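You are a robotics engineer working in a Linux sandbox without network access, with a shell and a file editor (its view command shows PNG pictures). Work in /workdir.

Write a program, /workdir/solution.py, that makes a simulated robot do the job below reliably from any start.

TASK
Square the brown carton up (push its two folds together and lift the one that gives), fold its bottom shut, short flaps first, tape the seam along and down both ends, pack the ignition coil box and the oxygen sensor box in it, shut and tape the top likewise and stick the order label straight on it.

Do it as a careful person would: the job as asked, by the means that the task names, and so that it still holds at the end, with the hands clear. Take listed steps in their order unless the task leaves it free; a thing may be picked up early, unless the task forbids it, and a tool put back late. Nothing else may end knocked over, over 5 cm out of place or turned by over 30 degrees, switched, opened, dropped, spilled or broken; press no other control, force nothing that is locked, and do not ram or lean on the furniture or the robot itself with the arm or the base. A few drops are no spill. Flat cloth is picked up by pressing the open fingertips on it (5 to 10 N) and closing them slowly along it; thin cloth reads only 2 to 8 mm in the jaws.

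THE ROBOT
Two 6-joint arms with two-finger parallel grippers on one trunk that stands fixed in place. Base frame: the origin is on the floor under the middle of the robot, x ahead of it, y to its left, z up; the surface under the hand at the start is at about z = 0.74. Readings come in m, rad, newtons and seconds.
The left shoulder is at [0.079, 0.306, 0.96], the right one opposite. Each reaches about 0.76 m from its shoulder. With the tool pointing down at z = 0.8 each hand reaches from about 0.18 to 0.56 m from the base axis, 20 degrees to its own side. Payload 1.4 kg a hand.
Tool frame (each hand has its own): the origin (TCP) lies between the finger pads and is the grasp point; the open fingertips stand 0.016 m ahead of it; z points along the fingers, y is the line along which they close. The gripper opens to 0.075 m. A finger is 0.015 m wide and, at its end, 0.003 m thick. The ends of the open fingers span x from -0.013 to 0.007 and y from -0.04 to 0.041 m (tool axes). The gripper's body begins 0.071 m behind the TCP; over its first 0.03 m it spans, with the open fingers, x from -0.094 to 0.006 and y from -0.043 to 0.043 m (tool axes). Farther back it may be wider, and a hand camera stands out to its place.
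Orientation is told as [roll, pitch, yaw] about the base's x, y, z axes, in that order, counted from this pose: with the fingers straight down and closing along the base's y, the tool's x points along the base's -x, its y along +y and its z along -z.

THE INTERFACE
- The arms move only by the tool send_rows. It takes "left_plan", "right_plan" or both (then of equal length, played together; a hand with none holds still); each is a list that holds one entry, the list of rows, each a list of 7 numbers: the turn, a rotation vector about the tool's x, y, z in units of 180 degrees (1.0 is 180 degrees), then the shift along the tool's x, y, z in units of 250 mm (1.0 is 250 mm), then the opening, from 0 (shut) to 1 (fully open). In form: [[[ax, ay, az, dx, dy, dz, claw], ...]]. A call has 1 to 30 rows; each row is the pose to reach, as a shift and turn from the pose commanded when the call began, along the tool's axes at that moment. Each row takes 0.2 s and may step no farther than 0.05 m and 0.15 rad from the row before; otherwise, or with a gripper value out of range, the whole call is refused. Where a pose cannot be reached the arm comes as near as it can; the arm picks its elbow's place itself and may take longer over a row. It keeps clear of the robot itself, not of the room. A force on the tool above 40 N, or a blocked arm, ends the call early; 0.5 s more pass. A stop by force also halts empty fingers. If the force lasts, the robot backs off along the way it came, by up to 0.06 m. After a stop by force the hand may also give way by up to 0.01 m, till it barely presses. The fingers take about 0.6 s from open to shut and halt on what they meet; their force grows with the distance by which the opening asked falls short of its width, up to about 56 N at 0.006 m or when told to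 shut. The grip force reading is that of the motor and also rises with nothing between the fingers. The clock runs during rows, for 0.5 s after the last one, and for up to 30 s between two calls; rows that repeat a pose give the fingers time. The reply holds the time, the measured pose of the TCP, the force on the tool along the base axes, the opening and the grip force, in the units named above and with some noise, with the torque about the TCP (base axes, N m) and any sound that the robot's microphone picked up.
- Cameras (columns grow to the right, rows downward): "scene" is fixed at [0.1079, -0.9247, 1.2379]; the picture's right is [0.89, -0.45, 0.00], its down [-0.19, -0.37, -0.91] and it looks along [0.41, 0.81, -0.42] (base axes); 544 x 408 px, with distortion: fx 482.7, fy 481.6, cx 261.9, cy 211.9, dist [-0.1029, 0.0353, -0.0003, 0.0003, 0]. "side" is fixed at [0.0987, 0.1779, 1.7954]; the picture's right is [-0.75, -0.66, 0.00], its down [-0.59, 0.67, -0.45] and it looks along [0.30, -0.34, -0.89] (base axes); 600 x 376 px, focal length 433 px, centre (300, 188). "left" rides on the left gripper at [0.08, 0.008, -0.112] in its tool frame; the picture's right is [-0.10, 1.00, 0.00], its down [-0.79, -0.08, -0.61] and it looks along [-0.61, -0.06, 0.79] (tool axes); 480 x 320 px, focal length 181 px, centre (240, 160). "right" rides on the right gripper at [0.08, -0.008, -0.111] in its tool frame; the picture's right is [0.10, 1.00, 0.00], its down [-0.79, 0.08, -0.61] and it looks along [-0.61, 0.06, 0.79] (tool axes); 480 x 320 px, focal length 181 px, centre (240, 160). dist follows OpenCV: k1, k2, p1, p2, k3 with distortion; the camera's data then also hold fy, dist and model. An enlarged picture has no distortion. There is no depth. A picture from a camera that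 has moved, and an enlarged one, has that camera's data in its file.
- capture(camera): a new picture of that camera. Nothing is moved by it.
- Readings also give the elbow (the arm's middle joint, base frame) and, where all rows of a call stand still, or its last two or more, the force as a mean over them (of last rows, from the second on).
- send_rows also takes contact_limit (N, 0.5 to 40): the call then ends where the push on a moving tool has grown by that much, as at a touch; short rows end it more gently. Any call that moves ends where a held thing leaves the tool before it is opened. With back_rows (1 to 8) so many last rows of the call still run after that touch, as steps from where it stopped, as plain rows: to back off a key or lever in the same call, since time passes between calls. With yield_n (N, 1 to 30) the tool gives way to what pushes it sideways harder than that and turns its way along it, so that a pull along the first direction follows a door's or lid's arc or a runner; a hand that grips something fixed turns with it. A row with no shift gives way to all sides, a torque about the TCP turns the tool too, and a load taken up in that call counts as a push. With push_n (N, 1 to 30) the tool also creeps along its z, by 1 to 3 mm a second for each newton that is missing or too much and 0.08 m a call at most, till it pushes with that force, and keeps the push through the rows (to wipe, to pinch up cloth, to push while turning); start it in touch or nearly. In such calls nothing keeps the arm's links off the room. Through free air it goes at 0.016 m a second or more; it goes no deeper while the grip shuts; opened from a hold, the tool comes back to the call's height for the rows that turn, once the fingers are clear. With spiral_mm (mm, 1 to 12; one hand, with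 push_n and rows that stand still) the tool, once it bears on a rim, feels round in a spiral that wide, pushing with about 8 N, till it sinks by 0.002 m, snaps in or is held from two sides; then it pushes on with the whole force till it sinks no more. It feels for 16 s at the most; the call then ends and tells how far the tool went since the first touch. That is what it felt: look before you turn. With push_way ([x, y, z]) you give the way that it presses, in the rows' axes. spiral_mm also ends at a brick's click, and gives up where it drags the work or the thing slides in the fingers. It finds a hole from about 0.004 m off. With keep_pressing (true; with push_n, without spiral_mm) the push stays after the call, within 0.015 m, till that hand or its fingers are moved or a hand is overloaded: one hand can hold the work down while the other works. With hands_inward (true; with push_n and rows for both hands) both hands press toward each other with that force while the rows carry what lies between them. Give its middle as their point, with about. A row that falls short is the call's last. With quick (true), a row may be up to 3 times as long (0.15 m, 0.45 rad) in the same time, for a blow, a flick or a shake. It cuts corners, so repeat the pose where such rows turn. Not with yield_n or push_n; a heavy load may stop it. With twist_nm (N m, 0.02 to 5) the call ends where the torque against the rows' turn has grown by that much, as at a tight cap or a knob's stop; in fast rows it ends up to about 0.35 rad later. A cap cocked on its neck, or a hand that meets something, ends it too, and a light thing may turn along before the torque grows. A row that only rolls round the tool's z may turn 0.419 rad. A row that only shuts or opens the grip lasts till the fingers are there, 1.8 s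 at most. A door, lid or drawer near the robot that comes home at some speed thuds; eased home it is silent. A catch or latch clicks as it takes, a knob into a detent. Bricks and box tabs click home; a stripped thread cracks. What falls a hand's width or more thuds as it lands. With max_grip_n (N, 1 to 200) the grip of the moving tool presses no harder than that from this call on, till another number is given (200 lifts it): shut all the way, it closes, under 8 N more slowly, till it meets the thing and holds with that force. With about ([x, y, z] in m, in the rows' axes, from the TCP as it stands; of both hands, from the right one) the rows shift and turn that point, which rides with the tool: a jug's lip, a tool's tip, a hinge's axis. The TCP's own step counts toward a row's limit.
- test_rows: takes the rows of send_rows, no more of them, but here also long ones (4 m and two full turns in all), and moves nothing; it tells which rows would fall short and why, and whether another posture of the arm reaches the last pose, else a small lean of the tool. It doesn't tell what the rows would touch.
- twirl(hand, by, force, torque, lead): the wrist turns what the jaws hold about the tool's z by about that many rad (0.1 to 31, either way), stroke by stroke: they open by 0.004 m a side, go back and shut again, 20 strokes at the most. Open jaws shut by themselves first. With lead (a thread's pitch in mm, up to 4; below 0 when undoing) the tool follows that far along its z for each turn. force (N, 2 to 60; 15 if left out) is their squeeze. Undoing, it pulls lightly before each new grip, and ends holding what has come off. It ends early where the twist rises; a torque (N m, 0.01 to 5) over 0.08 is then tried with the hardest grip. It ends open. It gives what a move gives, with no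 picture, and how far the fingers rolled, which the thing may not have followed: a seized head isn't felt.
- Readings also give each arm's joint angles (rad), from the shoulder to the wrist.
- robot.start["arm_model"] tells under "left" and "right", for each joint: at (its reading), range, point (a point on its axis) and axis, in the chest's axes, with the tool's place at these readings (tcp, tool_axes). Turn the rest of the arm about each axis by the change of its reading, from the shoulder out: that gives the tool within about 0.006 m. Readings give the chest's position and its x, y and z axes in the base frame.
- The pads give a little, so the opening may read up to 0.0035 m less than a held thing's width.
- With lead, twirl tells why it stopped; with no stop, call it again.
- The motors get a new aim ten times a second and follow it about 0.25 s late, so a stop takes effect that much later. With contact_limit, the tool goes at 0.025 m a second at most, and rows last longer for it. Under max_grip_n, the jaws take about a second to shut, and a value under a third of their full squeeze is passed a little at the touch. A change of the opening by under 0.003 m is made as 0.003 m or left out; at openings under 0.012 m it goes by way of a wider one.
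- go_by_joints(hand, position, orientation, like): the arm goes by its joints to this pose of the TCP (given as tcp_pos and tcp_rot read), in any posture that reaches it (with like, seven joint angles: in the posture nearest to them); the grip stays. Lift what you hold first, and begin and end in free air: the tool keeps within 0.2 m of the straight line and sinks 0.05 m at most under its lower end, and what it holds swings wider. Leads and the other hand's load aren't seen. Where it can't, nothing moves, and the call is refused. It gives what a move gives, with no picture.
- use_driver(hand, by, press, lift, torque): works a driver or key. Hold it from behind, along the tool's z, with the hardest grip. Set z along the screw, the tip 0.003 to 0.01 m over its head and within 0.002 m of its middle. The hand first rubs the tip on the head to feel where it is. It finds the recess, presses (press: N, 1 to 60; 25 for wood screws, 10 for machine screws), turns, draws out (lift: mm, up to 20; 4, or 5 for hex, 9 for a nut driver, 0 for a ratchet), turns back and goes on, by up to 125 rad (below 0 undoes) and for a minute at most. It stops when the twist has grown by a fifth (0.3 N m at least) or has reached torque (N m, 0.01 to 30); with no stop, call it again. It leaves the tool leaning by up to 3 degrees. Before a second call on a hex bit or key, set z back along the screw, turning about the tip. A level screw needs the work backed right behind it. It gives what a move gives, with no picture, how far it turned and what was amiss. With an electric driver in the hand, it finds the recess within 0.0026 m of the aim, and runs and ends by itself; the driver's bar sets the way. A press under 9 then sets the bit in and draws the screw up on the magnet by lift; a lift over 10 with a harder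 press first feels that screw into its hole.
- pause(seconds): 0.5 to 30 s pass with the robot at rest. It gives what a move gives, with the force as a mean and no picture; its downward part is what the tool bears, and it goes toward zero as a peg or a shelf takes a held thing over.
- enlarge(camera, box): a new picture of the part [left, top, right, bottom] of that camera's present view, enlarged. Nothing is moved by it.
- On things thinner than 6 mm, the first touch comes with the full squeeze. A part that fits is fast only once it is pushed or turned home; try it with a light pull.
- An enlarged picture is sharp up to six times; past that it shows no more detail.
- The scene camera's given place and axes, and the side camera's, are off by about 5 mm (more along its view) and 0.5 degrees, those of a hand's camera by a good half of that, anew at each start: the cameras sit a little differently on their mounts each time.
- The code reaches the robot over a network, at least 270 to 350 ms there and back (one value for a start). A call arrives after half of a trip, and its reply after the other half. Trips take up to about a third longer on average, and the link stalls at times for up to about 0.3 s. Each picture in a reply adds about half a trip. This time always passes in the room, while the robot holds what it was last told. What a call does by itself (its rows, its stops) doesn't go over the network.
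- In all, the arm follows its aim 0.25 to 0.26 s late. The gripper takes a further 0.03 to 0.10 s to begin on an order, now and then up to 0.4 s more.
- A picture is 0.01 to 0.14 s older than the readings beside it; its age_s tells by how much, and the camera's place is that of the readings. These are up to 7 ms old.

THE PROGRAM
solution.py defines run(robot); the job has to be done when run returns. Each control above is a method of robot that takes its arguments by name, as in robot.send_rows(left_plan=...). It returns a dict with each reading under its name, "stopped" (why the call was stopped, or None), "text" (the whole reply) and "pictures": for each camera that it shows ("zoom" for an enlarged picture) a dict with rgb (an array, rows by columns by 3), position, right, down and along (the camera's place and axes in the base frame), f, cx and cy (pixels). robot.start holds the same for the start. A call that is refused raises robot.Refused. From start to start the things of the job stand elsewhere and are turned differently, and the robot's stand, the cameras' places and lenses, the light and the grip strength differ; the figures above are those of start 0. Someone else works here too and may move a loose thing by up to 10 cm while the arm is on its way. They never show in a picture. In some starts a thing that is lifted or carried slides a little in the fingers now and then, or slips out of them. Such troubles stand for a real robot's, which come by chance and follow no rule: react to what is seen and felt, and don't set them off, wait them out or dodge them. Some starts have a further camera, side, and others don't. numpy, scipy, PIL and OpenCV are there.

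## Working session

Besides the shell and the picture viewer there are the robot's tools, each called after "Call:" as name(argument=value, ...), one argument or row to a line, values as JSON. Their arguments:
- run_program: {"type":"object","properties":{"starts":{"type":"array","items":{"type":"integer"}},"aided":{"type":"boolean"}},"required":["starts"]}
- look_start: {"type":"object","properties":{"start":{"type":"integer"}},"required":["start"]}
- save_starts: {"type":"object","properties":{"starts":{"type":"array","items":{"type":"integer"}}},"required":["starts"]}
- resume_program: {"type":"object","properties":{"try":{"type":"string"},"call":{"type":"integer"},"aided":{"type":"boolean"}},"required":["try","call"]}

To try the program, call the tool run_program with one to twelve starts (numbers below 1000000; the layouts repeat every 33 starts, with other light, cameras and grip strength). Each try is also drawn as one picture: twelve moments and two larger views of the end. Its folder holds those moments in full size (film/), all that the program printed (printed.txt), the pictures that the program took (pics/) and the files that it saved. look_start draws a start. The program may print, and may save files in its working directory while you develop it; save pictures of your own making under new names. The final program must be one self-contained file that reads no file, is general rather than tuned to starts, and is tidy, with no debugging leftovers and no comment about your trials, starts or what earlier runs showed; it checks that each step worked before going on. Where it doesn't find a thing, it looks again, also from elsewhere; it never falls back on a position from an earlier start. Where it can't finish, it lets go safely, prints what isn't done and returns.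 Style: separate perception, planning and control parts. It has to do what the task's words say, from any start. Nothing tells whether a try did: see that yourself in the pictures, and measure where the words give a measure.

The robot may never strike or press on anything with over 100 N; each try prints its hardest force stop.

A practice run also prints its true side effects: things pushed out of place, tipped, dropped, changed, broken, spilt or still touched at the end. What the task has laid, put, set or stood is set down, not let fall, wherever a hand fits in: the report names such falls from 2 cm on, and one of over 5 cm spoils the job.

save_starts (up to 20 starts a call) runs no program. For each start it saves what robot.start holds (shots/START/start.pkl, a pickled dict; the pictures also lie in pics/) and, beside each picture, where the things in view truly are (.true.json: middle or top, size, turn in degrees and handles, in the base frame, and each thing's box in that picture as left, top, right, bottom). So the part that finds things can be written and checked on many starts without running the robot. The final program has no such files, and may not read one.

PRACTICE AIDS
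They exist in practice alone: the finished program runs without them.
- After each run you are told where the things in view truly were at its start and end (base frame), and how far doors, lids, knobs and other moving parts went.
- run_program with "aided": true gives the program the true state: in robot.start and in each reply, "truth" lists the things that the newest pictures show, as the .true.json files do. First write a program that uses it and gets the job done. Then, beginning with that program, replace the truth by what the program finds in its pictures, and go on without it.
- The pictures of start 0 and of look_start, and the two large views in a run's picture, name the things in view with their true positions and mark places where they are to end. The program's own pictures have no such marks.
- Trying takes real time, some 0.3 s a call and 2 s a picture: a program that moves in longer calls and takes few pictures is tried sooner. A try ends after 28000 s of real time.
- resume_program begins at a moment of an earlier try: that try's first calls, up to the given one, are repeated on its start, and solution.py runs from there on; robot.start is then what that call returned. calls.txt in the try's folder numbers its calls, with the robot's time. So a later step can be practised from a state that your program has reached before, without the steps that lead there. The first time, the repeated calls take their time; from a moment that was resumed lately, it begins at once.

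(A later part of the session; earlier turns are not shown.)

```bash
cd /workdir && cat src/c_vision.py
```

```text
def ramp_up(v, low, high):
    return np.clip((v - low) / (high - low), 0, 1)


def sample(image, U):
    U = np.clip(U, -9, 9999).astype(np.float32)
    if not U.size:
        return np.zeros(U.shape[:-1], np.float32)
    flat = U.reshape(len(U), -1, 2)
    return cv2.remap(image, flat[..., 0], flat[..., 1], cv2.INTER_LINEAR, borderMode=cv2.BORDER_CONSTANT).reshape(U.shape[:-1])


def grid(x, y, step, z):
    return np.stack(np.meshgrid(np.arange(x[0], x[1] + 1e-6, step), np.arange(y[0], y[1] + 1e-6, step), z), -1)[:, :, 0]


class Picture:
    """A picture with its camera's pose, its colours and the depth of what hides the view."""

    def __init__(self, data, camera):
        self.camera, self.rgb, self.arm, self.grey = camera, data['rgb'], None, None
        u, _, v = np.linalg.svd(np.column_stack([data['right'], data['down'], data['along']]))
        self.told = self.T = pose(u @ v, data['position'])
        self.focal = vec(data['f'], data.get('fy', data['f']))
        self.centre = vec(data['cx'], data['cy']) - 0.5
        self.dist = data.get('dist', [0] * 5)
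        self.size = self.rgb.shape[1::-1]
        r, g, b = cv2.split(np.log(cv2.GaussianBlur(self.rgb.astype(np.float32), (0, 0), 0.6) + 12))
        self.light, self.warm, self.green = (r + g + b) / 3, r - b, g - (r + b) / 2
        self.free = np.full(self.light.shape, 9, np.float32)
        self.maps = {}

    def bend(self, x, y):
        k1, k2, p1, p2, k3 = self.dist
        r = np.minimum(x * x + y * y, 1.5)
        g = 1 + k1 * r + k2 * r * r + k3 * r ** 3
        return np.stack([x * g + 2 * p1 * x * y + p2 * (r + 2 * x * x), y * g + p1 * (r + 2 * y * y) + 2 * p2 * x * y], -1)

    def project(self, P, T=None):
        T = self.T if T is None else T
        C = (np.asarray(P) - T[:3, 3]) @ T[:3, :3]
        depth = np.maximum(C[..., 2], 0.005)
        return self.bend(C[..., 0] / depth, C[..., 1] / depth) * self.focal + self.centre

    def rays(self, U):
        want = p = (U - self.centre) / self.focal
        for _ in range(3):
            p = p + want - self.bend(p[..., 0], p[..., 1])
        D = np.concatenate([p, np.ones_like(p[..., :1])], -1) @ self.T[:3, :3].T
        return D / np.linalg.norm(D, axis=-1, keepdims=True)

    def range_to(self, P):
        return np.linalg.norm(P - self.T[:3, 3], axis=-1)

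    def shows(self, P):
        return sample(self.free, self.project(P)) > self.range_to(P)

    def hide(self, balls):
        """Notes how far the view reaches before it meets the trunk or one of these balls."""
        w, h = self.size[0] // 4, self.size[1] // 4
        U = (np.stack(np.meshgrid(np.arange(w), np.arange(h)), -1) + 0.5) * self.size / (w, h) - 0.5
        rays, offset = self.rays(U.reshape(-1, 2)), balls[:, :3] - self.T[:3, 3]
        along = rays @ offset.T
        inside = balls[:, 3] ** 2 - (offset ** 2).sum(1) + along ** 2
        depth = np.where((inside > 0) & (along > 0), along - np.sqrt(np.abs(inside)), 9).min(-1)
        depth = np.min([depth] + [part.hit(self.T[:3, 3], rays)[0] for part in TRUNK_PARTS], 0).reshape(h, w).astype(np.float32)
        self.free = cv2.erode(cv2.resize(depth, self.size, interpolation=cv2.INTER_NEAREST), np.ones((5, 5)),
                              borderType=cv2.BORDER_CONSTANT, borderValue=0)

    def table_colour(self):
        """Brightness and hue of the commonest colour where the table lies, if enough of it shows."""
        P = grid((0.33, 0.7), (-0.6, 0.35), 0.01, TABLE).reshape(-1, 3)
        U = self.project(P[self.shows(P)])
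        if len(U) < 50:
            return []
        C = np.column_stack([sample(c, U) for c in (self.light, self.warm, self.green)])
        C = C[(C[:, 0] > np.percentile(C[:, 0], 80) - 0.6) & (np.abs(C[:, 1] - 0.06) < 0.22) & (np.abs(C[:, 2] - 0.01) < 0.06)]
        return [np.median(C[C[:, 1] < np.percentile(C[:, 1], 15) + 0.1], 0)] if len(C) >= 200 else []

    def colour(self, name):
        """How much each pixel looks like that colour, from 0 to 1."""
        if name not in self.maps:
            light, warm, green = self.light - self.grey[0], self.warm - self.grey[1], self.green - self.grey[2]
            plain = ramp_up(np.abs(warm), 0.25, 0.15) * ramp_up(np.abs(green), 0.12, 0.06)
            self.maps[name] = {
                'brown': lambda: ramp_up(warm, 0.09, 0.24) * ramp_up(green / np.maximum(warm, 0.2), -0.2, -0.1),
                'red': lambda: ramp_up(warm / 2 - green, 0.12, 0.32) * ramp_up(green / np.maximum(warm, 0.2), -0.1, -0.25),
                'blue': lambda: ramp_up(-warm, 0.12, 0.32) * ramp_up(green + warm / 2, 0.05, -0.03),
                'green': lambda: ramp_up(green - np.abs(warm) / 5, 0.04, 0.15),
                'white': lambda: ramp_up(light, 0.05, 0.25) * plain,
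                'dark': lambda: ramp_up(light, -0.15, -0.4) * plain,
            }[name]().astype(np.float32)
        return self.maps[name]


def nudged(T, twist):
    return pose(from_rotvec(twist[3:]) @ T[:3, :3], T[:3, 3] + twist[:3])


def first_hit(picture, U, parts, poses):
    """For each pixel: the distance to the nearest part, its index and its normal."""
    rays, eye = picture.rays(U), picture.T[:3, 3]
    hits = [part.hit((eye - T[:3, 3]) @ T[:3, :3], rays @ T[:3, :3]) for part, T in zip(parts, poses)]
    depth = np.array([d for d, _ in hits])
    index, each = depth.argmin(0), np.arange(len(U))
    return depth[index, each], index, np.array([n @ T[:3, :3].T for (_, n), T in zip(hits, poses)])[index, each]


class Edges:
    """Points on the edges of the parts that a picture should show."""

    def __init__(self, picture, parts, poses, unseen_too=False):
        self.picture, rows = picture, []
        for k, (part, T) in enumerate(zip(parts, poses)):
            eye = (picture.T[:3, 3] - T[:3, 3]) @ T[:3, :3]
            facing = part.normals @ eye > part.offsets
            for a, b, f, g in part.edges:
                if facing[f] != facing[g] or (facing[f] and part.normals[f] @ part.normals[g] < 0.5):
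                    A, B = part.corners[a], part.corners[b]
                    sweep = np.cross(unit(A - eye), unit(B - eye))
                    count = int(min(np.linalg.norm(sweep) * picture.focal[0] / 6, np.linalg.norm(B - A) / 0.007) + 0.5)
                    out = T[:3, :3] @ unit(sweep) * np.sign(sweep @ (A - part.corners.mean(0)) + 1e-12)
                    rows += [(k, *(A + (B - A) * (i + 0.5) / count), *out) for i in range(count)]
        rows = np.array(rows).reshape(-1, 7)
        self.part, self.local, self.out = rows[:, 0].astype(int), rows[:, 1:4], rows[:, 4:]
        P = self.points(poses)
        self.U, self.depth = picture.project(P), picture.range_to(P)
        self.normal = picture.project(P + self.out * 1e-4) - self.U
        self.normal /= np.linalg.norm(self.normal, axis=1, keepdims=True) + 1e-12
        (d0, _, _), (d1, k1, n1), (d2, k2, n2) = (first_hit(picture, self.U + s * self.normal, parts, poses) for s in (-0.01, -1.3, 1.3))
        colours = np.array([part.colour for part in parts])
        self.colour = colours[self.part]
        self.outline = np.isinf(d2) | (colours[k2] != self.colour)
        d3, k3, _ = first_hit(picture, self.U + 4 * self.normal, parts, poses)
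        step = self.outline | ((n1 * n2).sum(1) < 0.95) | (np.minimum(d2, 9) - self.depth > 0.02)
        self.outline &= np.isinf(d3) | (colours[k3] != self.colour)
        keep = (d0 > self.depth - 0.002) & step & (unseen_too | picture.shows(P))
        for name in ('part', 'local', 'out', 'U', 'depth', 'normal', 'colour', 'outline'):
            setattr(self, name, getattr(self, name)[keep])

    def points(self, poses):
        T = np.array(poses)[self.part]
        return np.einsum('nij,nj->ni', T[:, :3, :3], self.local) + T[:, :3, 3]

    def offsets(self, poses, camera):
        return ((self.picture.project(self.points(poses), camera) - self.U) * self.normal).sum(1)

    def evidence(self, reach):
        """How much the picture looks like each edge, pixel by pixel across it."""
        picture, k = self.picture, np.arange(-reach, reach + 1)[None, :, None]
        if not len(self.U):
            return np.zeros((0, 2 * reach + 1), np.float32)
        line = self.U[:, None] + k * self.normal[:, None]
        beside = self.normal[:, None, ::-1] * (1.5, -1.5)

        def profile(image, kernel):
            return cv2.filter2D(sum(sample(image, line + s * beside) for s in (-1, 0, 1)) / 3, -1, np.float32([kernel]))
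        slope = np.abs(profile(picture.light, (1, 0, -1)))
        peak = slope / (slope + 0.05) * (slope / (cv2.dilate(slope, np.ones((1, 3))) + 1e-6)) ** 3 * ramp_up(slope, 0.01, 0.03)
        score = 0.6 * peak
        for name in set(self.colour):
            step = np.clip(profile(picture.colour(name), (0.2, 0.3, 0.5, 0, -0.5, -0.3, -0.2)), 0, 1)
            rows = self.outline & (self.colour == name)
            score[rows] = (step ** 2 * (0.6 + 0.6 * peak) + 0.2 * peak)[rows]
        return score * (sample(picture.free, line) > self.depth[:, None])


def settle(J, evidence, prior, mean, starts, widths):
    """From each start, the change that draws the edges onto the evidence; gives the best and its information."""
    reach = evidence.shape[1] // 2
    k, rows = np.arange(-reach, reach + 1, dtype=np.float32), np.arange(len(J))
    trust = min(0.6, 120 / max(len(J), 1))
    for width in widths:
        kernel = np.exp(-0.5 * (k[np.abs(k) <= 3 * width + 1] / width) ** 2)[None]
        mass, moment = (cv2.filter2D(e, -1, kernel, borderType=cv2.BORDER_CONSTANT) for e in (evidence, evidence * k))
        for _ in range(4):
            at = np.clip(starts @ J.T + reach, 0, 2 * reach - 1e-3)
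            i, part = at.astype(int), at % 1
            m, s = (t[rows, i] * (1 - part) + t[rows, i + 1] * part for t in (mass, moment))
            weight = trust * m / (m + 0.3 + 0.1 * width) / max(width / 2, 0.8) ** 2
            information = (J.T * weight[:, None]) @ J + prior
            starts = np.linalg.solve(information, ((weight * s / (m + 1e-9)) @ J + prior @ mean)[..., None])[..., 0]
    score = trust * np.log1p(m / 0.4).sum(1) - 0.5 * (((starts - mean) @ prior) * (starts - mean)).sum(1)
    return starts[score.argmax()], information[score.argmax()]


def fit(things, spreads, pictures, doubt):
    """Moves the things' states and the cameras until the edges match.

    doubt is the covariance of the cameras' poses. Gives the cameras' twists, the covariance of states and
    twists, and for each thing and picture how many points of the outline were found and how many sought.
    """
    parts = [part for thing in things for part in thing.parts]
    owner = np.concatenate([[i] * len(thing.parts) for i, thing in enumerate(things)])
    cuts = np.cumsum([len(thing.state) for thing in things])
    first, cameras = np.concatenate([thing.state for thing in things]), [p.T for p in pictures]
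    covariance = block_diag(np.diag(np.maximum(np.concatenate(spreads), 1e-5) ** 2), doubt)
    prior, root, n = np.linalg.inv(covariance), np.linalg.cholesky(covariance), cuts[-1]

    def posed(x):
        return [T for thing, state in zip(things, np.split(first + x[:n], cuts)) for T in thing.poses(state)]

    def aimed(x):
        return [nudged(T, twist) for T, twist in zip(cameras, x[n:].reshape(-1, 6))]
    x, rng = np.zeros(len(prior)), np.random.default_rng(0)
    for scatter, count, widths in ((1, 40, (12, 7, 4, 2.5)), (0.4, 16, (6, 3, 1.5)), (0, 1, (2, 1.2)), (0, 1, (1,))):
        poses = posed(x)
        for picture, T in zip(pictures, aimed(x)):
            picture.T = T
        edges = [Edges(picture, parts, poses) for picture in pictures]
        J = []
        for i, step in enumerate(np.eye(len(x)) * 1e-4):
            moved = posed(x + step) if i < n else poses
            J.append(np.concatenate([e.offsets(moved, T) for e, T in zip(edges, aimed(x + step))]) / 1e-4)
        J = np.array(J).T
        if len(J) < 10:
            return np.zeros(len(doubt)), covariance, np.zeros((2, len(things), len(pictures)))
        reach = int(min(110, 8 + 3 * widths[0] + 2.5 * scatter * np.median(np.linalg.norm(J @ root, axis=1))))
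        evidence = np.vstack([e.evidence(reach) for e in edges])
        starts = rng.normal(size=(count, len(x))) @ root.T * scatter * np.linspace(0, 1.5, count)[:, None]
        change, information = settle(J, evidence, prior, -x, starts, widths)
        x = x + change
    for thing, state in zip(things, np.split(first + x[:n], cuts)):
        thing.state = state
    for picture, T in zip(pictures, aimed(x)):
        picture.T = T
    found = evidence[:, reach - 2:reach + 3].max(1) > 0.25
    counts = np.zeros((2, len(things), len(pictures)))
    for i, (e, hits) in enumerate(zip(edges, np.split(found, np.cumsum([len(e.U) for e in edges])))):
        counts[..., i] = [np.bincount(owner[e.part], weights, len(things)) for weights in (e.outline & hits, e.outline)]
    return x[n:], np.linalg.inv(information), counts


def swing(thing, index, pictures):
    """Turns a flap to the angle at which its edges stand out most, if that is clearly another one."""
    def agreement(angle):
        state = np.where(np.arange(len(thing.state)) == index, angle, thing.state)
        hits = np.vstack([Edges(picture, thing.parts, thing.poses(state)).evidence(12).reshape(-1, 5, 5).max(2) for picture in pictures])
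        return (np.minimum(hits, 0.4) @ (-0.25, -0.15, 1, -0.15, -0.25) - 0.06).sum() - 4 * min(abs(angle - thing.state[index]) / 0.3, 1), state
    thing.state = max(map(agreement, np.radians(np.arange(-8, 96, 4))), key=lambda result: result[0])[1]


def likely_places(thing, pictures, count=3):
    """Places over the table where a patch of the first part's colour and size shows."""
    corners = thing.corners()
    patch = np.vstack([c for c, part in zip(corners, thing.parts) if isinstance(thing, Carton) or part is thing.parts[0]])
    P = grid((0.12, 0.95), (-0.85, 0.5), 0.01, patch[:, 2].mean())
    seen = [p.shows(P) for p in pictures]
    share = sum(sample(p.colour(thing.parts[0].colour), p.project(P)) * s for p, s in zip(pictures, seen)) / (sum(seen) + 0.5)
    size = np.linalg.norm(patch[:, :2].std(0)) / 0.025
    blob = cv2.GaussianBlur(share ** 2, (0, 0), size) - cv2.GaussianBlur(share ** 2, (0, 0), 2 * size)
    peaks = np.where(blob >= cv2.dilate(blob, np.ones((11, 11))), blob, -1).ravel()
    return P.reshape(-1, 3)[np.argsort(-peaks)[:count], :2], apply(inv(thing.frame), patch.mean(0))


def search(thing, pictures):
    """Puts the thing where its outline fits the pictures best, anywhere on the table."""
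    places, middle = likely_places(thing, pictures)
    margin = 0.03 * np.linalg.norm(np.ptp(np.vstack(thing.corners()), axis=0)) + 0.003
    shifts = grid(both(5 * margin), both(5 * margin), margin, 0).reshape(-1, 1, 3)
    best = -np.inf, thing.state
    for place in places:
        for yaw in np.radians(thing.yaws):
            state = np.r_[place - (rot(Z, yaw) @ middle)[:2], yaw, thing.state[3:]]
            poses, score = thing.poses(state), np.zeros(len(shifts))
            for picture in (p for p in pictures if p.shows(vec(*place, TABLE + middle[2]) + 2 * shifts).any()):
                edges = Edges(picture, thing.parts, poses, unseen_too=True)
                chosen = np.flatnonzero(edges.outline)[::edges.outline.sum() // 50 + 1]
                for name in set(edges.colour[chosen]):
                    rows = chosen[edges.colour[chosen] == name]
                    P, out = edges.points(poses)[rows] + shifts, edges.out[rows] * margin
                    inside, outside = (sample(picture.colour(name), picture.project(P + s * out)) for s in (-1, 1))
                    score += ((inside - outside * 0.8 - 0.1) * picture.shows(P)).sum(1) / len(chosen)
            if score.max() > best[0]:
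                state[:2] += shifts[score.argmax(), 0, :2]
                best = score.max(), state
    thing.state = best[1]


def table_edge(pictures, things):
    """The table's near edge as a frame whose x points onto the table: the nearest clear line before the things."""
    along = np.arange(-0.6, 0.35, 0.01)
    depths, slopes = np.arange(0.12, 0.42, 0.002), np.arange(-0.3, 0.3, 0.005)
    P = grid((-0.1, 0.64), (along[0], along[-1]), 0.002, TABLE)
    votes, seen = 0, 0.3
    for picture in pictures:
        U, shown = picture.project(P), cv2.erode(picture.shows(P).astype(np.float32), np.ones((3, 15)))
        slope = sum(np.abs(cv2.filter2D(cv2.blur(sample(c, U), (1, 5)), -1, np.float32([(-1, -1, 0, 1, 1)]))) * w
                    for c, w in ((picture.light, 1), (picture.warm, 2)))
        slope = np.maximum(slope - cv2.blur(slope, (21, 1)), 0)
        votes, seen = votes + cv2.dilate(slope / (slope + 0.06), np.ones((1, 3))) * shown, seen + shown
    votes = (votes / seen)[::5].astype(np.float32)
    lines = depths[:, None, None] + slopes[:, None] * along
    support = votes[np.arange(len(along)), np.round((lines + 0.1) / 0.002).astype(int)].mean(-1)
    for thing in things:
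        support *= depths[:, None] + slopes * thing.state[1] < thing.state[0] - 0.02
    i, j = np.unravel_index((support * (1 + 3 * depths[:, None])).argmax(), support.shape)
    return flat_pose(depths[i], 0, -math.atan(slopes[j]))


class Calibration:
    """A Kalman filter for how far the arms and the cameras truly lie from their readings."""
    OFFSET, DRIFT, FLEX, BASE, MOUNT = slice(0, 6), slice(6, 12), slice(12, 14), slice(14, 17), slice(17, 23)
    ARM_DOUBT = [rad(1.8)] * 6 + [rad(0.15)] * 6 + [0.0003, 0.0015] + [0.005] * 3 + [0.002] * 3 + [rad(0.3)] * 3
    CAMERA_DOUBT = [0.006] * 3 + [rad(0.5)] * 3
    NOISE = [0.0007] * 3 + [rad(0.12)] * 3
    GIVE = vec(0.0012, 0.007)

    def __init__(self):
        self.where = {'left': np.arange(23), 'right': 23 + np.arange(23), 'scene': 46 + np.arange(6), 'side': 52 + np.arange(6)}
        self.first = np.square(self.ARM_DOUBT * 2 + self.CAMERA_DOUBT * 2)
        self.x, self.P = 0 * self.first, np.diag(self.first)

    def of(self, name):
        return self.x[self.where[name]]

    def joint_errors(self, side, torque):
        x = self.of(side)
        return x[self.OFFSET] + x[self.DRIFT] + np.repeat(self.GIVE + x[self.FLEX], 3) * torque

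    def base_error(self, side):
        return self.of(side)[self.BASE]

    def forget(self, side, travel):
        """The part of an arm's error that belongs to its posture fades as the joints travel."""
        keep = np.ones(len(self.x))
        keep[self.where[side][self.DRIFT]] = math.exp(-travel / 2)
        self.x, self.P = self.x * keep, self.P * np.outer(keep, keep) + np.diag(self.first * (1 - keep ** 2))

    def aim(self, picture):
        """Gives the picture its camera's likeliest pose, and tells how that depends on the errors."""
        x, H = self.of(picture.camera), np.zeros((6, len(self.x)))
        if picture.arm is None:
            picture.T, slopes = nudged(picture.told, x), np.eye(6)
        else:
            kin, q, torque = picture.arm
            true = q + self.joint_errors(picture.camera, torque)
            T = shifted(kin.fk(true) @ inv(kin.fk(q)) @ picture.told, x[self.BASE])
            J, axes = kin.jacobian(true, T[:3, 3]), np.kron(np.eye(2), T[:3, :3])
            picture.T = nudged(T, axes @ x[self.MOUNT])
            slopes = np.hstack([J, J, (J * torque).reshape(6, 2, 3).sum(2), np.eye(6, 3), axes])
        H[:, self.where[picture.camera]] = slopes
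        return H

    def doubt(self, H):
        return H @ self.P @ H.T + np.diag(np.square(self.NOISE * (len(H) // 6)))

    def learn(self, H, twists, covariance):
        doubt = self.doubt(H)
        gain = self.P @ H.T @ np.linalg.inv(doubt)
        self.x, self.P = self.x + gain @ twists, self.P + gain @ (covariance - doubt) @ gain.T

    def learn_mount(self, side, point, ray):
        """A point of the gripper, given in its camera's frame, was seen along this ray."""
        H, across = np.zeros((3, len(self.x))), np.eye(3) - np.outer(ray, ray)
        H[:, self.where[side][self.MOUNT]] = across @ np.hstack([np.eye(3), np.cross(np.eye(3), point).T])
        gain = self.P @ H.T @ np.linalg.inv(H @ self.P @ H.T + 0.0004 ** 2 * np.eye(3))
        self.x, self.P = self.x + gain @ (across @ point - H @ self.x), self.P - gain @ H @ self.P


def fingertip(picture, tip, root):
    """The pixel at the end of the dark finger that runs from root to about tip, if it stands out."""
    tip, root = picture.project([tip, root])
    way, length = unit(tip - root), np.linalg.norm(tip - root)
    dark, bright = sample(picture.light, np.array([root, tip + way * length / 2]))
    regions = cv2.connectedComponents((picture.light < np.logaddexp(dark, bright) - math.log(2)).astype(np.uint8))[1]
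    U = np.argwhere(regions == regions[int(root[1]), int(root[0])])[:, ::-1]
    U = U[np.linalg.norm(U - tip, axis=1) < 1.1 * length]
    end = U[U @ way > (U @ way).max() - 1.5].mean(0)
    return end if bright - dark > 0.4 and np.linalg.norm(end - tip) < 0.4 * length else None


class Eyes:
    """Takes pictures, finds the things in them and keeps the calibration up to date."""

    def __init__(self, robot, hands, calibration):
        self.robot, self.hands, self.calibration = robot, {hand.side: hand for hand in hands}, calibration
        self.first = {name: Picture(data, name) for name, data in robot.start['pictures'].items()}
        self.mounts = {side: inv(hand.kin.fk(hand.q)) @ self.first[side].told for side, hand in self.hands.items()}
        self.fixed = [name for name in self.first if name not in self.hands]
        self.greys = {name: [] for name in self.first}

    def place(self, picture):
        """Sets the camera's pose, and marks what the arms hide."""
        hand = self.hands.get(picture.camera)
        picture.arm = hand and (hand.kin, hand.kin.ik(picture.told @ inv(self.mounts[hand.side]))[0], hand.torque)
        self.calibration.aim(picture)
        balls = []
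        for other in self.hands.values():
            P, r = arm_balls(other.kin, other.kin.ik(other.pose)[0][None], hand_balls(other.width))
            balls.append(np.c_[P[0], r][:-3] if other is hand else np.c_[P[0], r + 0.01])
        picture.hide(np.vstack(balls))
        return picture

    def preview(self, camera):
        """A stand-in for the picture that the camera would take now."""
        picture, hand = self.first[camera], self.hands.get(camera)
        if hand:
            picture.told = hand.kin.fk(hand.q) @ self.mounts[camera]
        return self.place(picture)

    def picture(self, camera, around=None):
        """A new picture; with points given, an enlarged one that holds them."""
        if around is None:
            picture = self.place(Picture(self.robot.capture(camera=camera)['pictures'][camera], camera))
            self.greys[camera] += picture.table_colour()
        else:
            preview = self.preview(camera)
            U = preview.project(around)
            low = np.clip(U.min(0), 0, np.subtract(preview.size, 40))
            box = [int(v) for v in (*low, *np.clip(U.max(0), low + 40, preview.size))]
            picture = self.place(Picture(self.robot.enlarge(camera=camera, box=box)['pictures']['zoom'], camera))
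        greys = self.greys[camera] or [(np.median(picture.light), 0.05, 0.01)]
        picture.grey = np.r_[greys[-1][0], np.median(greys, 0)[1:]]
        return picture

    def pictures(self, thing, most=3):
        """New pictures from the cameras that have the best view of the thing."""
        def worth(camera):
            return Edges(self.preview(camera), thing.parts, thing.poses(thing.state)).outline.sum()
        worths = {camera: worth(camera) for camera in self.first}
        cameras = [*self.hands, *sorted(self.fixed, key=worths.get, reverse=True)]
        return [self.picture(camera) for camera in [c for c in cameras if worths[c] >= 0.3 * max(worths.values())][:most]]

    def aim(self, pictures):
        return np.vstack([self.calibration.aim(picture) for picture in pictures])

    def match(self, things, spreads, pictures):
        """Fits the things to the pictures, without those that disagree; tells whether they were found."""
        states, pictures = [thing.state for thing in things], list(pictures)
        while pictures:
            H = self.aim(pictures)
            twists, covariance, (found, sought) = fit(things, spreads, pictures, self.calibration.doubt(H))
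            by_picture = (found.sum(0) + 4) / (sought.sum(0) + 6)
            if by_picture.min() > 0.5 and all(found.sum(1) > 0.5 * sought.sum(1) + 3):
                self.calibration.learn(H, twists, covariance[-len(H):, -len(H):])
                return True
            for thing, state in zip(things, states):
                thing.state = state
            if by_picture.max() < 0.75:
                break
            del pictures[by_picture.argmin()]
        return False

    def follow(self, thing, spread, pictures):
        """Fits a thing that is about where it is thought to be; flaps in doubt are tried at all angles."""
        state, loose = thing.state, [i for i in range(4, len(spread)) if spread[i] >= Carton.LOOSE and isinstance(thing, Carton)]
        if loose:
            fit([thing], [spread], pictures, self.calibration.doubt(self.aim(pictures)))
            for index in loose:
                swing(thing, index, pictures)
        found = self.match([thing], [spread], pictures)
        thing.state = thing.state if found else state
        return found

    def find(self, thing, pictures):
        """Searches the whole table for the thing."""
        state = thing.state
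        self.aim(pictures)
        search(thing, pictures)
        found = self.follow(thing, thing.spread(0.015, 0.15, *thing.play), pictures)
        thing.state = thing.state if found else state
        return found

    def measure_mount(self, hand):
        """Learns from the open fingertips how the camera sits on the hand."""
        T = hand.kin.fk(hand.q)
        picture = self.picture(hand.side, apply(hand.pose, [(0.004, y, z) for y in both(0.055) for z in (-0.03, 0.06)]))
        picture.T = picture.told
        for y in both(hand.width / 2 + 0.002):
            tip, root = apply(T, [(0.004, y, 0.016), (0.004, y, -0.016)])
            pixel = fingertip(picture, tip, root)
            if pixel is not None:
                self.calibration.learn_mount(hand.side, apply(inv(picture.T), tip), picture.rays(pixel) @ picture.T[:3, :3])
```

```bash
cd /workdir && cat src/d_plan.py src/d_strokes.py src/e_control.py
```

```text
FINGER_BALLS = 14


def hand_balls(width):
    """Balls (x, y, z, radius) in the tool frame that cover the gripper and its camera."""
    finger = [(0.002, 0.001, 0.011, 0.006), (-0.006, 0.003, -0.004, 0.011), (-0.01, 0.007, -0.025, 0.016),
              (-0.03, 0.006, -0.025, 0.012), (-0.01, 0.012, -0.052, 0.02), (-0.048, 0.01, -0.048, 0.015),
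              (-0.083, 0.01, -0.06, 0.015)]
    balls = [(x, s * (y + width / 2), z, r) for x, y, z, r in finger for s in (1, -1)]
    balls += [(x, y, -0.076, 0.016) for x in (-0.008, -0.044, -0.08) for y in (-0.03, 0, 0.03)]
    balls += [(-0.044, 0, -0.11, 0.033), (-0.044, 0, -0.166, 0.04), (0.01, 0, -0.123, 0.012), (0.045, 0, -0.123, 0.012),
              (0.085, 0, -0.123, 0.024)]
    return np.array(balls)


def arm_balls(kin, Q, balls):
    """Centres (postures x balls x 3) and radii of the balls that cover an arm and what it carries."""
    (shoulder, elbow, wrist, centre), R, tcp = kin.chain(Q)
    across = np.cross(Z, (shoulder - kin.base) / kin.offset)
    motor = np.cross(across, (wrist - centre) / kin.link)
    links = [elbow + (wrist - elbow) * s for s in (0, 0.25, 0.5, 0.75, 1)] + [(shoulder + elbow) / 2, centre + motor * 0.035, centre + motor * 0.072]
    centres = np.concatenate([np.stack(links, 1), np.einsum('nij,mj->nmi', R, balls[:, :3]) + tcp[:, None]], 1)
    return centres, np.r_[0.055, 0.04, 0.04, 0.04, 0.045, 0.045, 0.035, 0.036, balls[:, 3]]


def clearance(kin, Q, balls, blocks, other=None):
    """For each posture, the least gap to the table, the trunk, the upper arm, the blocks and the other arm's balls."""
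    P, r = arm_balls(kin, np.atleast_2d(Q), balls)
    gaps = [P[..., 2] - TABLE] + [b.distance(P) for b in TRUNK + list(blocks)]
    for s in (0.25, 0.5, 0.75, 1):
        upper = P[:, :1] * (1 - s) + kin.base * s
        gaps.append(np.linalg.norm(P - upper, axis=2) - 0.045 + (np.arange(len(r)) < 6))
    if other is not None:
        gaps.append((cdist(P.reshape(-1, 3), other[0][0]) - other[1]).min(1).reshape(P.shape[:2]))
    return (np.min(gaps, 0) - r).min(1)


def route(kin, q0, q1, room, margin=0.035):
    """A short, smooth way between two postures that keeps the margin where it can; room(Q) gives the gaps."""
    s = np.linspace(0, 1, 25)[:, None]
    line = q0 + (q1 - q0) * s
    ends = room(line[[0, -1]])
    want = np.minimum(margin, np.minimum(ends[0] + 0.15 * s, ends[1] + 0.15 * (1 - s)))[:, 0]
    if np.all(room(line) >= want - 0.003):
        return line
    low, high = np.minimum(kin.range[:, 0] + 0.06, line.min(0)), np.maximum(kin.range[:, 1] - 0.06, line.max(0))
    low[2] = min(0.75, line[:, 2].min())
    bumps = np.sin(math.pi * s * (1, 2, 3)) / (1, 2, 3)
    rng, best = np.random.default_rng(0), np.zeros((3, 6))
    for spread in (0.4, 0.3, 0.2, 0.15, 0.1, 0.07, 0.05):
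        bends = best + rng.normal(size=(70, 3, 6)) * spread * rng.uniform(0, 1.5, (70, 1, 1))
        bends[0] = best
        Q = np.clip(line + bumps @ bends, low, high)
        short = np.maximum(0, want - room(Q.reshape(-1, 6)).reshape(len(Q), -1))
        cost = np.linalg.norm(np.diff(Q, axis=1), axis=2).sum(1) + 20 * short.sum(1) + 150 * short.max(1)
        best, way = bends[cost.argmin()], Q[cost.argmin()]
    return way


def paced(kin, way):
    """Postures along a way, a row apart, that slow down at both ends."""
    poses = [kin.fk(q) for q in way]
    rows = np.cumsum([0] + [max(np.divide(gap(A, B), (0.042, 0.125))) + 1e-6 for A, B in zip(poses, poses[1:])])
    steps = np.r_[0.5, np.ones(math.ceil(rows[-1] - 1)), 0.5]
    return np.column_stack([np.interp(np.cumsum(steps) / steps.sum() * rows[-1], rows, c) for c in way.T])


def moved_balls(T, balls):
    return np.c_[apply(T, balls[:, :3]), balls[:, 3]]


TIP, OPEN, NONE = vec(0.002, 0, 0.016), 0.075, np.zeros(3)


class Setback(Exception):
    """A step did not go as planned."""


class Aim:
    """A true pose of the tool, what it exerts there, its opening, and the share of its load that it bears."""

    def __init__(self, T, force=NONE, at=TIP, torque=NONE, width=None, bears=1.0):
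        self.T, self.width, self.bears = T, width, bears
        self.wrench = np.r_[force, np.cross(T[:3, :3] @ at, force) + torque]

    def but(self, **changes):
        aim = Aim(self.T)
        vars(aim).update(vars(self), **changes)
        return aim

    def towards(self, goal, s):
        goal = goal.but(width=self.width) if goal.width is None else goal
        mixed = {name: getattr(self, name) * (1 - s) + getattr(goal, name) * s for name in ('wrench', 'width', 'bears')}
        return self.but(T=blend(self.T, goal.T, s), **mixed)


def touch(F, axes, point, force=NONE, at=TIP, torque=NONE, **more):
    """The aim that puts a point of the tool at a place; the axes, the place and the forces are in the frame F."""
    return Aim(F @ pose(axes, point - axes @ at), F[:3, :3] @ force, at, F[:3, :3] @ torque, **more)


def reachable(hand, strokes, want=0.06, blocks=None):
    """The first of these strokes that the hand can make with room to spare, else the one that comes nearest.

    With blocks given, all of the arm but its fingers has to stay clear of them.
    """
    tried = []
    for stroke in strokes:
        room = hand.margin(stroke) / want
        if blocks is not None and room > 0:
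            gaps = clearance(hand.kin, [hand.kin.ik(aim.T)[0] for aim in stroke], hand_balls(0)[FINGER_BALLS:], blocks)
            room = min(room, math.exp(gaps.min() / 0.015 - 1))
        tried.append((room, -len(tried), stroke))
        if room > 1:
            break
    return max(tried)[2]


def eased(hand, aim, at=TIP):
    """The aim, leaned away from the shoulder as far as is needed to reach it."""
    side, tried = np.cross(aim.T[:3, 3] - hand.kin.base, Z), []
    for angle in range(0, 60, 2):
        R = rot(side, rad(angle)) @ aim.T[:3, :3]
        leaned = aim.but(T=pose(R, apply(aim.T, at) - R @ at))
        tried.append((hand.posture(leaned)[2][:4].min(), -angle, leaned))
        if tried[-1][0] > 0.065:
            break
    return max(tried)[2]


def above(hand, T, height, **more):
    return eased(hand, Aim(shifted(T, Z * height), **more))


def viewpoint(hand, eye, target):
    """The aim with which the hand's camera looks at the target past the fingertips, from as near the eye as it can."""
    def view(place):
        axes = tool_axes(target - place, hand.kin.base - target - Z) @ rot(Y, rad(15))
        return [touch(np.eye(4), axes, place, at=vec(0.08, 0, -0.112), width=OPEN)]
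    shifts = sorted(itertools.product((0, -0.04, 0.04, -0.08, 0.08), repeat=3), key=np.linalg.norm)
    return reachable(hand, (view(eye + shift) for shift in shifts), 0.1)[0]


def grasp_at(point, lean, turned=False):
    """The tool's pose in a thing's frame: jaws across it, and fingers that lean toward the camera's side."""
    return pose(rot(Z, math.pi * turned) @ rot(Y, -rad(lean)) @ tool_axes(-Z, X), point)


def can_grasp(hand, T, blocks):
    q, margin = hand.kin.ik(T)
    return (margin > 0.05 and clearance(hand.kin, q, hand_balls(OPEN), blocks)[0] > 0.006
            and hand.margin([Aim(T, 3 * Z), Aim(shifted(T, 0.015 * Z), 3 * Z)]) > 0.03)


def free_places(thing, places, blocks, edge):
    """Those of the places (x, y, yaw) where the thing lies well on the table and clear of the blocks."""
    for place in places:
        T = flat_pose(*place)
        P = apply(T, thing.balls[:, :3])
        if (apply(inv(edge), apply(T, thing.parts[0].corners))[:, 0].min() > 0.025
                and all((block.distance(P) - thing.balls[:, 3]).min() > 0.02 for block in blocks)):
            yield T


def plan_carry(thing, hands, places, blocks):
    """A hand, a grasp and one of the places, such that the hand can take the thing there."""
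    places = list(itertools.islice(places, 150))
    for lean, back, hand, turned in itertools.product((-10, 10, -25, -40, -52), (0, 0.035), hands, (True, False)):
        grasp = grasp_at(thing.handle + X * back * (-1 if turned else 1), lean, turned)
        if (lean < -45 or not back) and can_grasp(hand, thing.frame @ grasp, blocks):
            for place in places:
                if can_grasp(hand, place @ grasp, blocks):
                    return hand, grasp, place
    raise Setback('no hand can move the ' + thing.name)


def tan(degrees):
    return math.tan(rad(degrees))


def dragging(hand, frames, spot):
    """A fingertip presses on a spot of the flat carton and leads it through the frames."""
    def at(F, height, force=NONE):
        point = apply(F, (*spot, 2 * BOARD + height))
        out = unit((point - hand.kin.base) * (1, 1, 0))
        return eased(hand, touch(np.eye(4), tool_axes(out * 0.15 - Z, -out), point, force, width=0))
    pulls = [unit(apply(B, (*spot, 0)) - apply(A, (*spot, 0)) + 0.002 * Z) * (3, 3, 0) for A, B in zip(frames, frames[1:])]
    return ([at(frames[0], 0.04), at(frames[0], 0.004), at(frames[0], 0, -7 * Z)]
            + [at(F, 0, pull - 7 * Z) for F, pull in zip(frames[1:], pulls)] + [at(frames[-1], 0), at(frames[-1], 0.05)])


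class Squaring:
    """The left fingertip stops the left fold, while the right fold is pushed against it and lifted in the right jaws' notch."""
    END, LEFT_TIP, RIGHT_TIP = (LENGTH + WIDTH) / 2, TIP - 0.003 * Y, TIP + 0.007 * Y

    def __init__(self, frame):
        self.left_frame = self.right_frame = frame

    @staticmethod
    def axes(lean, forward):
        return rot(Y, -rad(forward)) @ rot(X, rad(lean)) @ DOWN

    def left(self, push, lean=30, out=0.0, up=0.0):
        return touch(self.left_frame, self.axes(-lean, 5), vec(0, self.END + out, 0.003 + up),
                     vec(0, -push, 0 if up else -3), self.LEFT_TIP, width=0)

    def right(self, angle, push, lift, lean=45, out=0.0, up=0.0):
        turn = rot(X, -rad(angle))
        return touch(self.right_frame, self.axes(lean, 3 + angle / 10), vec(0, WIDTH - self.END, 0.004 + up) - turn @ Y * (WIDTH + out),
                     turn @ (0, push, lift), self.RIGHT_TIP, width=0.008)

    def feel(self, left, right):
        """Takes the places of the folds from fingertips that touch them and the table."""
        self.left_frame = shifted(self.left_frame, left.point(self.LEFT_TIP) - apply(self.left(0).T, self.LEFT_TIP))
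        self.right_frame = shifted(self.right_frame, right.point(self.RIGHT_TIP) - apply(self.right(2, 0, 0).T, self.RIGHT_TIP))

    def opening(self):
        start = ((2, 22, -2), (8, 22, 0.8), (14, 16, 1), (22, 11, 1.2), (33, 9, 1.4), (45, 8, 1.6))
        arc = ((60, 4, 45), (75, 2.5, 45), (90, 1, 45), (103, 0.5, 40))
        return ([self.left(push * math.cos(rad(a)), 30 - a / 6) for a, push, _ in start] + [self.left(push, 24) for _, push, _ in arc],
                [self.right(*row) for row in start] + [self.right(a, 7, 1.7, lean) for a, _, lean in arc])

    def overbending(self):
        """Past square, so that the tube springs back to square."""
        return ([self.right(*row) for row in ((115, 5, 1.8, 33), (127, 3.5, 2, 26), (140, 2, 2, 20), (152, 1, 2, 15))]
                + [self.right(a, 0, 0, 15, out) for a, out in ((135, 0.005), (120, 0.01), (105, 0.02), (95, 0.04))])


def by_upper_flap(F, crease, pitch, back=0.05, **more):
    """The jaws hold the flap that points at the robot, with its crease at that place of the frame F."""
    return touch(F, tool_axes(rot(Y, rad(pitch)) @ X, -Y), vec(*crease), at=Z * back, **more)


def vaulting(start, crease, end):
    """The tube is lifted till it hangs by its flap, and tipped onto its other end."""
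    lift = [by_upper_flap(start, (crease[0] + x, crease[1] + y, z), pitch)
            for x, y, z, pitch in ((0, 0.008, 0.19, 38), (0.01, 0.016, 0.228, 60), (0.02, 0.016, 0.25, 78))]
    return lift + [by_upper_flap(end, rot(Y, -rad(tilt)) @ (WIDTH, y, HEIGHT + FLAP) + (-WIDTH / 2, 0, up), 78)
                   for tilt, y, up in ((18, 0, 0.025), (16, 0.003, 0), (8, 0.008, 0), (0, 0.012, 0))]


def ramping(hand, crease, depth, swivel):
    """The slanted back of the shut fingers folds a short flap in, and their tip bends it on into the tube."""
    def at(point, lean, force=NONE, up_finger=0.0):
        contact = vec(-0.003 - up_finger, 0, 0.016 - up_finger)
        axes = tool_axes(-Z - X * tan(lean), rot(Z, rad(swivel)) @ -X)
        return eased(hand, touch(crease, axes, vec(*point), vec(*force), contact, width=0), contact)
    folding = [at((0.003, 0, height), 30, up_finger=0.014) for height in (0.125, 0.087)]
    folding += [at(rot(Y, rad(a)) @ (-0.002, 0, FLAP), lean, (down * tan(45 - lean), 0, -down), 0.014)
                for a, lean, down in ((0, 30, 7), (20, 30, 8), (40, 30, 8), (55, 33, 7), (70, 36, 6), (85, 38, 6))]
    folding += [at((x, 0, z), lean, (-out, 0, -down)) for x, z, lean, down, out in
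                ((0.057, 0.002, 20, 6, 0), (0.057, 0, 0, 6, 0), (0.054, -0.015, 0, 5, 0), (0.052, -depth, 0, 4, 1))]
    return folding + [at((0.054, 0, -0.02), 0, -2 * Z), at((0.057, 0, 0), 0), at((0.057, 0, 0.035), 0), at((0.057, 0, 0.1), 15)]


def by_flap_end(crease, angle, pitch, torque=0.0, out=0.0, **more):
    """The jaws hold a long flap from its left end, so lightly set in that they miss the flap opposite."""
    up, end = rot(Y, rad(angle)) @ Z, Y * np.sign(crease[:3, 1] @ (-0.5, 1, 0))
    point, force = up * 0.068 + end * (LENGTH / 2 - 0.029 + 0.0004 * pitch + out), -Z * (torque / 0.15 + 1.5 * bool(torque))
    return touch(crease, tool_axes(-end - up * tan(pitch), -up), point - up * tan(pitch) * 0.02, force,
                 torque=Y * torque + np.cross(end * 0.05 - point, force), **more)


def onto_flap(crease, angle, pitch):
    return [by_flap_end(crease, angle, pitch, out=0.065, width=OPEN if angle < 25 else 0.03), by_flap_end(crease, angle, pitch)]


def rolling_over(crease, angle, pitch):
    """A long flap is rolled nearly flat, and back to where it will rest."""
    rolls = ((15, 0.2), (32, 0.4), (45, 0.5), (60, 0.55), (70, 0.55), (77, 0.55), (45, 0))
    return [*onto_flap(crease, angle, pitch), *[by_flap_end(crease, max(a, angle), pitch, torque) for a, torque in rolls],
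            by_flap_end(crease, 45, pitch, out=0.055)]


def leading(crease, angle, pitch, shift):
    return [*onto_flap(crease, angle, pitch), *[by_flap_end(blend(crease, shift @ crease, s), angle, pitch) for s in (1 / 3, 2 / 3, 1)],
            by_flap_end(shifted(shift @ crease, 0.004 * Z), angle, pitch, out=0.055)]


def bridging(top, height, press=0.0):
    """One fingertip on each short flap."""
    return touch(top, tool_axes(X * tan(28) - Z, -X), vec(0.015, 0, height), -Z * press, width=OPEN)


def straddling(top, height, press=0.0, width=OPEN, across=0.0, along=0.06):
    """One fingertip on each long flap."""
    return touch(top, tool_axes(-Z - Y * tan(33), Y), vec(across, along, height), -Z * press, width=width)


def steadying(top, height, press=0.0, push=0.0):
    """The shut fingers hold the carton down beside the gun's track."""
    return touch(top, tool_axes((-tan(38), -tan(40), -1), Y), vec(0.056, 0, height), vec(0, push, -press), width=0)


def rolling(top, along, height, lean):
    """The gun's pose with its roller at a place in the plane of the seam."""
    axes = rot(X, -rad(lean)) @ tool_axes(-X, -Z)
    return top @ pose(axes, (0, along, height) - axes @ Gun.ROLLER)


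def turning(hand, top, left, out=0.0, up=0.0, push=0.0):
    """A fingertip near a corner of an end wall; left is the sign of that end."""
    axes = tool_axes(-Z - Y * 0.55, -X) if left > 0 else tool_axes(-Z + Y * 0.1, Y)
    return eased(hand, touch(top, axes, vec(0.055 * left, (0.112 + out) * left, up - 0.02), -Y * push * left, width=0))


def pinching(F, left, x, z, out=0.0, push=0.0):
    """A fingertip that points at an end wall, as a pivot for the carton."""
    axes = tool_axes((0.15, -0.8, -0.56) if left > 0 else (0.3, 0.8, -0.52), -X)
    return touch(F, axes, vec(x, (0.109 + out) * left, z), vec(0, -left, 0.06) * push, width=0)


def packing(hand, item, frame, first, camera):
    """The first item is set against the far wall, the second beside it; camera is the sign of the camera's end."""
    tilt, entry, across = (22, 0.014, 0.058 - item.width / 2) if first else (6, -0.008, item.width / 2 - 0.041)
    axes = rot(Y, -rad(tilt)) @ rot(Z, camera * math.pi / 2) @ grasp_at(NONE, Item.LEAN)[:3, :3]
    floor = 2 * BOARD + item.handle[2] * math.cos(rad(tilt)) + item.width / 2 * math.sin(rad(tilt))
    return [eased(hand, touch(frame, axes, vec(x, 0.015 * camera, floor + height), at=NONE), NONE)
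            for x, height in ((entry, 0.2), (entry, 0.16), (entry, 0.12), (across, 0.06), (across, 0.002))]


def by_label_end(F, swivel, pitch, camera, back=0.0, up=0.0, **more):
    """The jaws, one above the other, at the near end of a label that lies along the x of F."""
    way = rot(Z, rad(swivel)) @ X
    return touch(F, tool_axes(way - Z * tan(pitch), np.cross(Z, way) * camera), vec(-0.04, 0, up) - way * back, **more)


class Hand:
    """One arm: its readings, its last order, and the order that an aim calls for."""
    STIFFNESS = vec(80, 80, 80, 10, 10, 10)
    FRICTION = np.radians((0.16, 0.48, 0.4, 0.34, 0.32, 0.2))

    def __init__(self, side, start, calibration):
        self.side, self.calibration = side, calibration
        self.kin = Kinematics(start['arm_model'][side], vec(*start['chest position']))
        self.load = self.grasp = None
        self.trim, self.lag = np.zeros(6), np.zeros(6)
        self.read(start)
        self.ordered = self.wanted = self.q
        self.aim = Aim(self.pose, width=self.width)

    def read(self, reply):
        self.q = self.kin.ik(pose(from_rpy(reply[self.side + '_tcp_rot']), reply[self.side + '_tcp_pos']))[0]
        self.width = reply[self.side + '_gripper_width']

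    @property
    def torque(self):
        """What bends the joints: the arm's weight, and whatever holds the motors back from their order."""
        return self.kin.weight(self.q) - self.STIFFNESS * (self.ordered - self.trim - self.lag - self.q)

    @property
    def pose(self):
        true = self.q + self.calibration.joint_errors(self.side, self.torque)
        return shifted(self.kin.fk(true), self.calibration.base_error(self.side))

    def point(self, at=TIP):
        return apply(self.pose, at)

    def balls(self):
        balls = hand_balls(max(self.width, self.aim.width))
        return np.vstack([balls, moved_balls(inv(self.grasp), self.load.balls)]) if self.load else balls

    def posture(self, aim):
        """The readings that go with an aim, the order that brings them about, and its distances from the limits."""
        T = shifted(aim.T, -self.calibration.base_error(self.side))
        q = self.kin.ik(T)[0]
        wrench = aim.wrench
        if self.load:
            wrench = wrench + Aim(aim.T, Z * self.load.weight * aim.bears, apply(inv(self.grasp), self.load.middle)).wrench
        effort = wrench @ self.kin.jacobian(q)
        reading = q - self.calibration.joint_errors(self.side, self.kin.weight(q) - effort)
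        order = reading + effort / self.STIFFNESS + self.trim
        return reading, order, np.minimum(self.kin.margins(order), self.kin.margins(q) + 0.1) - 10 * gap(self.kin.fk(q), T)[0]

    def margin(self, aims):
        return min(self.posture(aim)[2].min() for aim in aims)


class Rig:
    """Turns aims into rows."""

    def __init__(self, robot, calibration):
        self.robot = robot
        self.hands = self.left, self.right = [Hand(side, robot.start, calibration) for side in ('left', 'right')]

    def read(self, reply):
        for hand in self.hands:
            hand.read(reply)
        return reply

    def pause(self, seconds):
        self.read(self.robot.pause(seconds=seconds))

    def relax(self, hand):
        """Orders the arm to where it is, so that its order is known."""
        T = hand.kin.fk(hand.q)
        hand.ordered = hand.wanted = hand.q
        hand.lag = np.zeros(6)
        hand.aim = Aim(hand.pose, width=hand.aim.width, bears=0)
        with contextlib.suppress(self.robot.Refused):
            self.read(self.robot.go_by_joints(hand=hand.side, position=T[:3, 3].tolist(), orientation=to_rpy(T[:3, :3]).tolist(),
                                              like=np.insert(hand.q, 2, 0).tolist()))

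    def send(self, orders, **options):
        """orders: for each hand, up to 30 rows of six joint angles and the opening."""
        plans = {}
        for hand, rows in orders.items():
            steps = [inv(hand.kin.fk(hand.ordered)) @ hand.kin.fk(row[:6]) for row in rows]
            plans[hand.side + '_plan'] = [[np.r_[rotvec(D[:3, :3]) / math.pi, D[:3, 3] / 0.25, np.clip(row[6] / OPEN, 0, 1)].tolist()
                                           for D, row in zip(steps, rows)]]
        reply = self.read(self.robot.send_rows(**plans, **options))
        for hand, rows in orders.items():
            hand.ordered, hand.aim.width = rows[-1, :6], rows[-1, 6]
        if reply['stopped'] or 'approached as far as' in reply['text']:
            for hand in orders:
                self.relax(hand)
            raise Setback(reply['stopped'] or 'an arm fell short of its aim')

    def play(self, plans, **options):
        """plans: for each hand, equally many aims; rows are put in between where the steps are too long."""
        orders, sizes = {}, []
        for hand, aims in plans.items():
            rows = [np.r_[hand.ordered, hand.aim.width]]
            for aim in aims:
                wanted, order, margins = hand.posture(aim)
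                if margins.min() < -0.2:
                    raise Setback('a pose is out of the %s hand\'s reach' % hand.side)
                hand.lag, hand.wanted = np.clip(hand.lag + 2 * (wanted - hand.wanted), -hand.FRICTION, hand.FRICTION), wanted
                rows.append(np.r_[np.clip(order + hand.lag, *(hand.kin.range + (0.01, -0.01)).T), aim.width])
            poses = [hand.kin.fk(row[:6]) for row in rows]
            sizes.append([max(np.divide(gap(A, B), (0.047, 0.14))) for A, B in zip(poses, poses[1:])])
            orders[hand] = np.array(rows)
        ticks = np.r_[0, np.cumsum(np.floor(np.max(sizes, 0)) + 1)]
        for part in np.array_split(np.arange(ticks[-1]) + 1, math.ceil(ticks[-1] / 30)):
            self.send({hand: np.column_stack([np.interp(part, ticks, c) for c in rows.T]) for hand, rows in orders.items()}, **options)
        for hand, aims in plans.items():
            hand.aim = aims[-1]

    def move(self, goals, step=0.008, rest=0, **options):
        """goals: for each hand, equally many aims that the hands pass together, at about step metres a row."""
        plans = {hand: [hand.aim] for hand in goals}
        for aims in zip(*goals.values()):
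            count = 1
            for hand, aim in zip(goals, aims):
                last = plans[hand][-1]
                shift, turn = gap(*(hand.kin.fk(hand.posture(a)[1]) for a in (last, aim)))
                count = max(count, round(shift / step), round(turn / (0.05 + 2.5 * step)))
            for hand, aim in zip(goals, aims):
                plans[hand] += [plans[hand][-1].towards(aim, (k + 1) / count) for k in range(count)]
        self.play({hand: plan[1:] + plan[-1:] * rest for hand, plan in plans.items()}, **options)

    def grip(self, hand, width, squeeze=200):
        aim = hand.aim.towards(hand.aim, 1)
        aim.width = width
        self.play({hand: [aim] * (4 if squeeze == 200 else 8)}, max_grip_n=squeeze)

    def travel(self, hand, goal, blocks):
        """Goes round the blocks and the other arm to a goal in free air, and notes there how the arm sags."""
        if goal.width is not None and not hand.load:
            hand.aim.width = goal.width
        other = self.left if hand is self.right else self.right
        kin, balls, still = hand.kin, hand.balls(), arm_balls(other.kin, other.kin.ik(other.pose)[0][None], other.balls())
        way = route(kin, kin.ik(hand.aim.T)[0], kin.ik(goal.T)[0], lambda Q: clearance(kin, Q, balls, blocks, still))
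        aims = [Aim(kin.fk(q), width=hand.aim.width) for q in paced(kin, way)]
        self.play({hand: aims + [aims[-1].towards(goal, 1)] * 2})
        hand.trim = np.clip(hand.trim + hand.wanted - hand.q, -0.05, 0.05)
```

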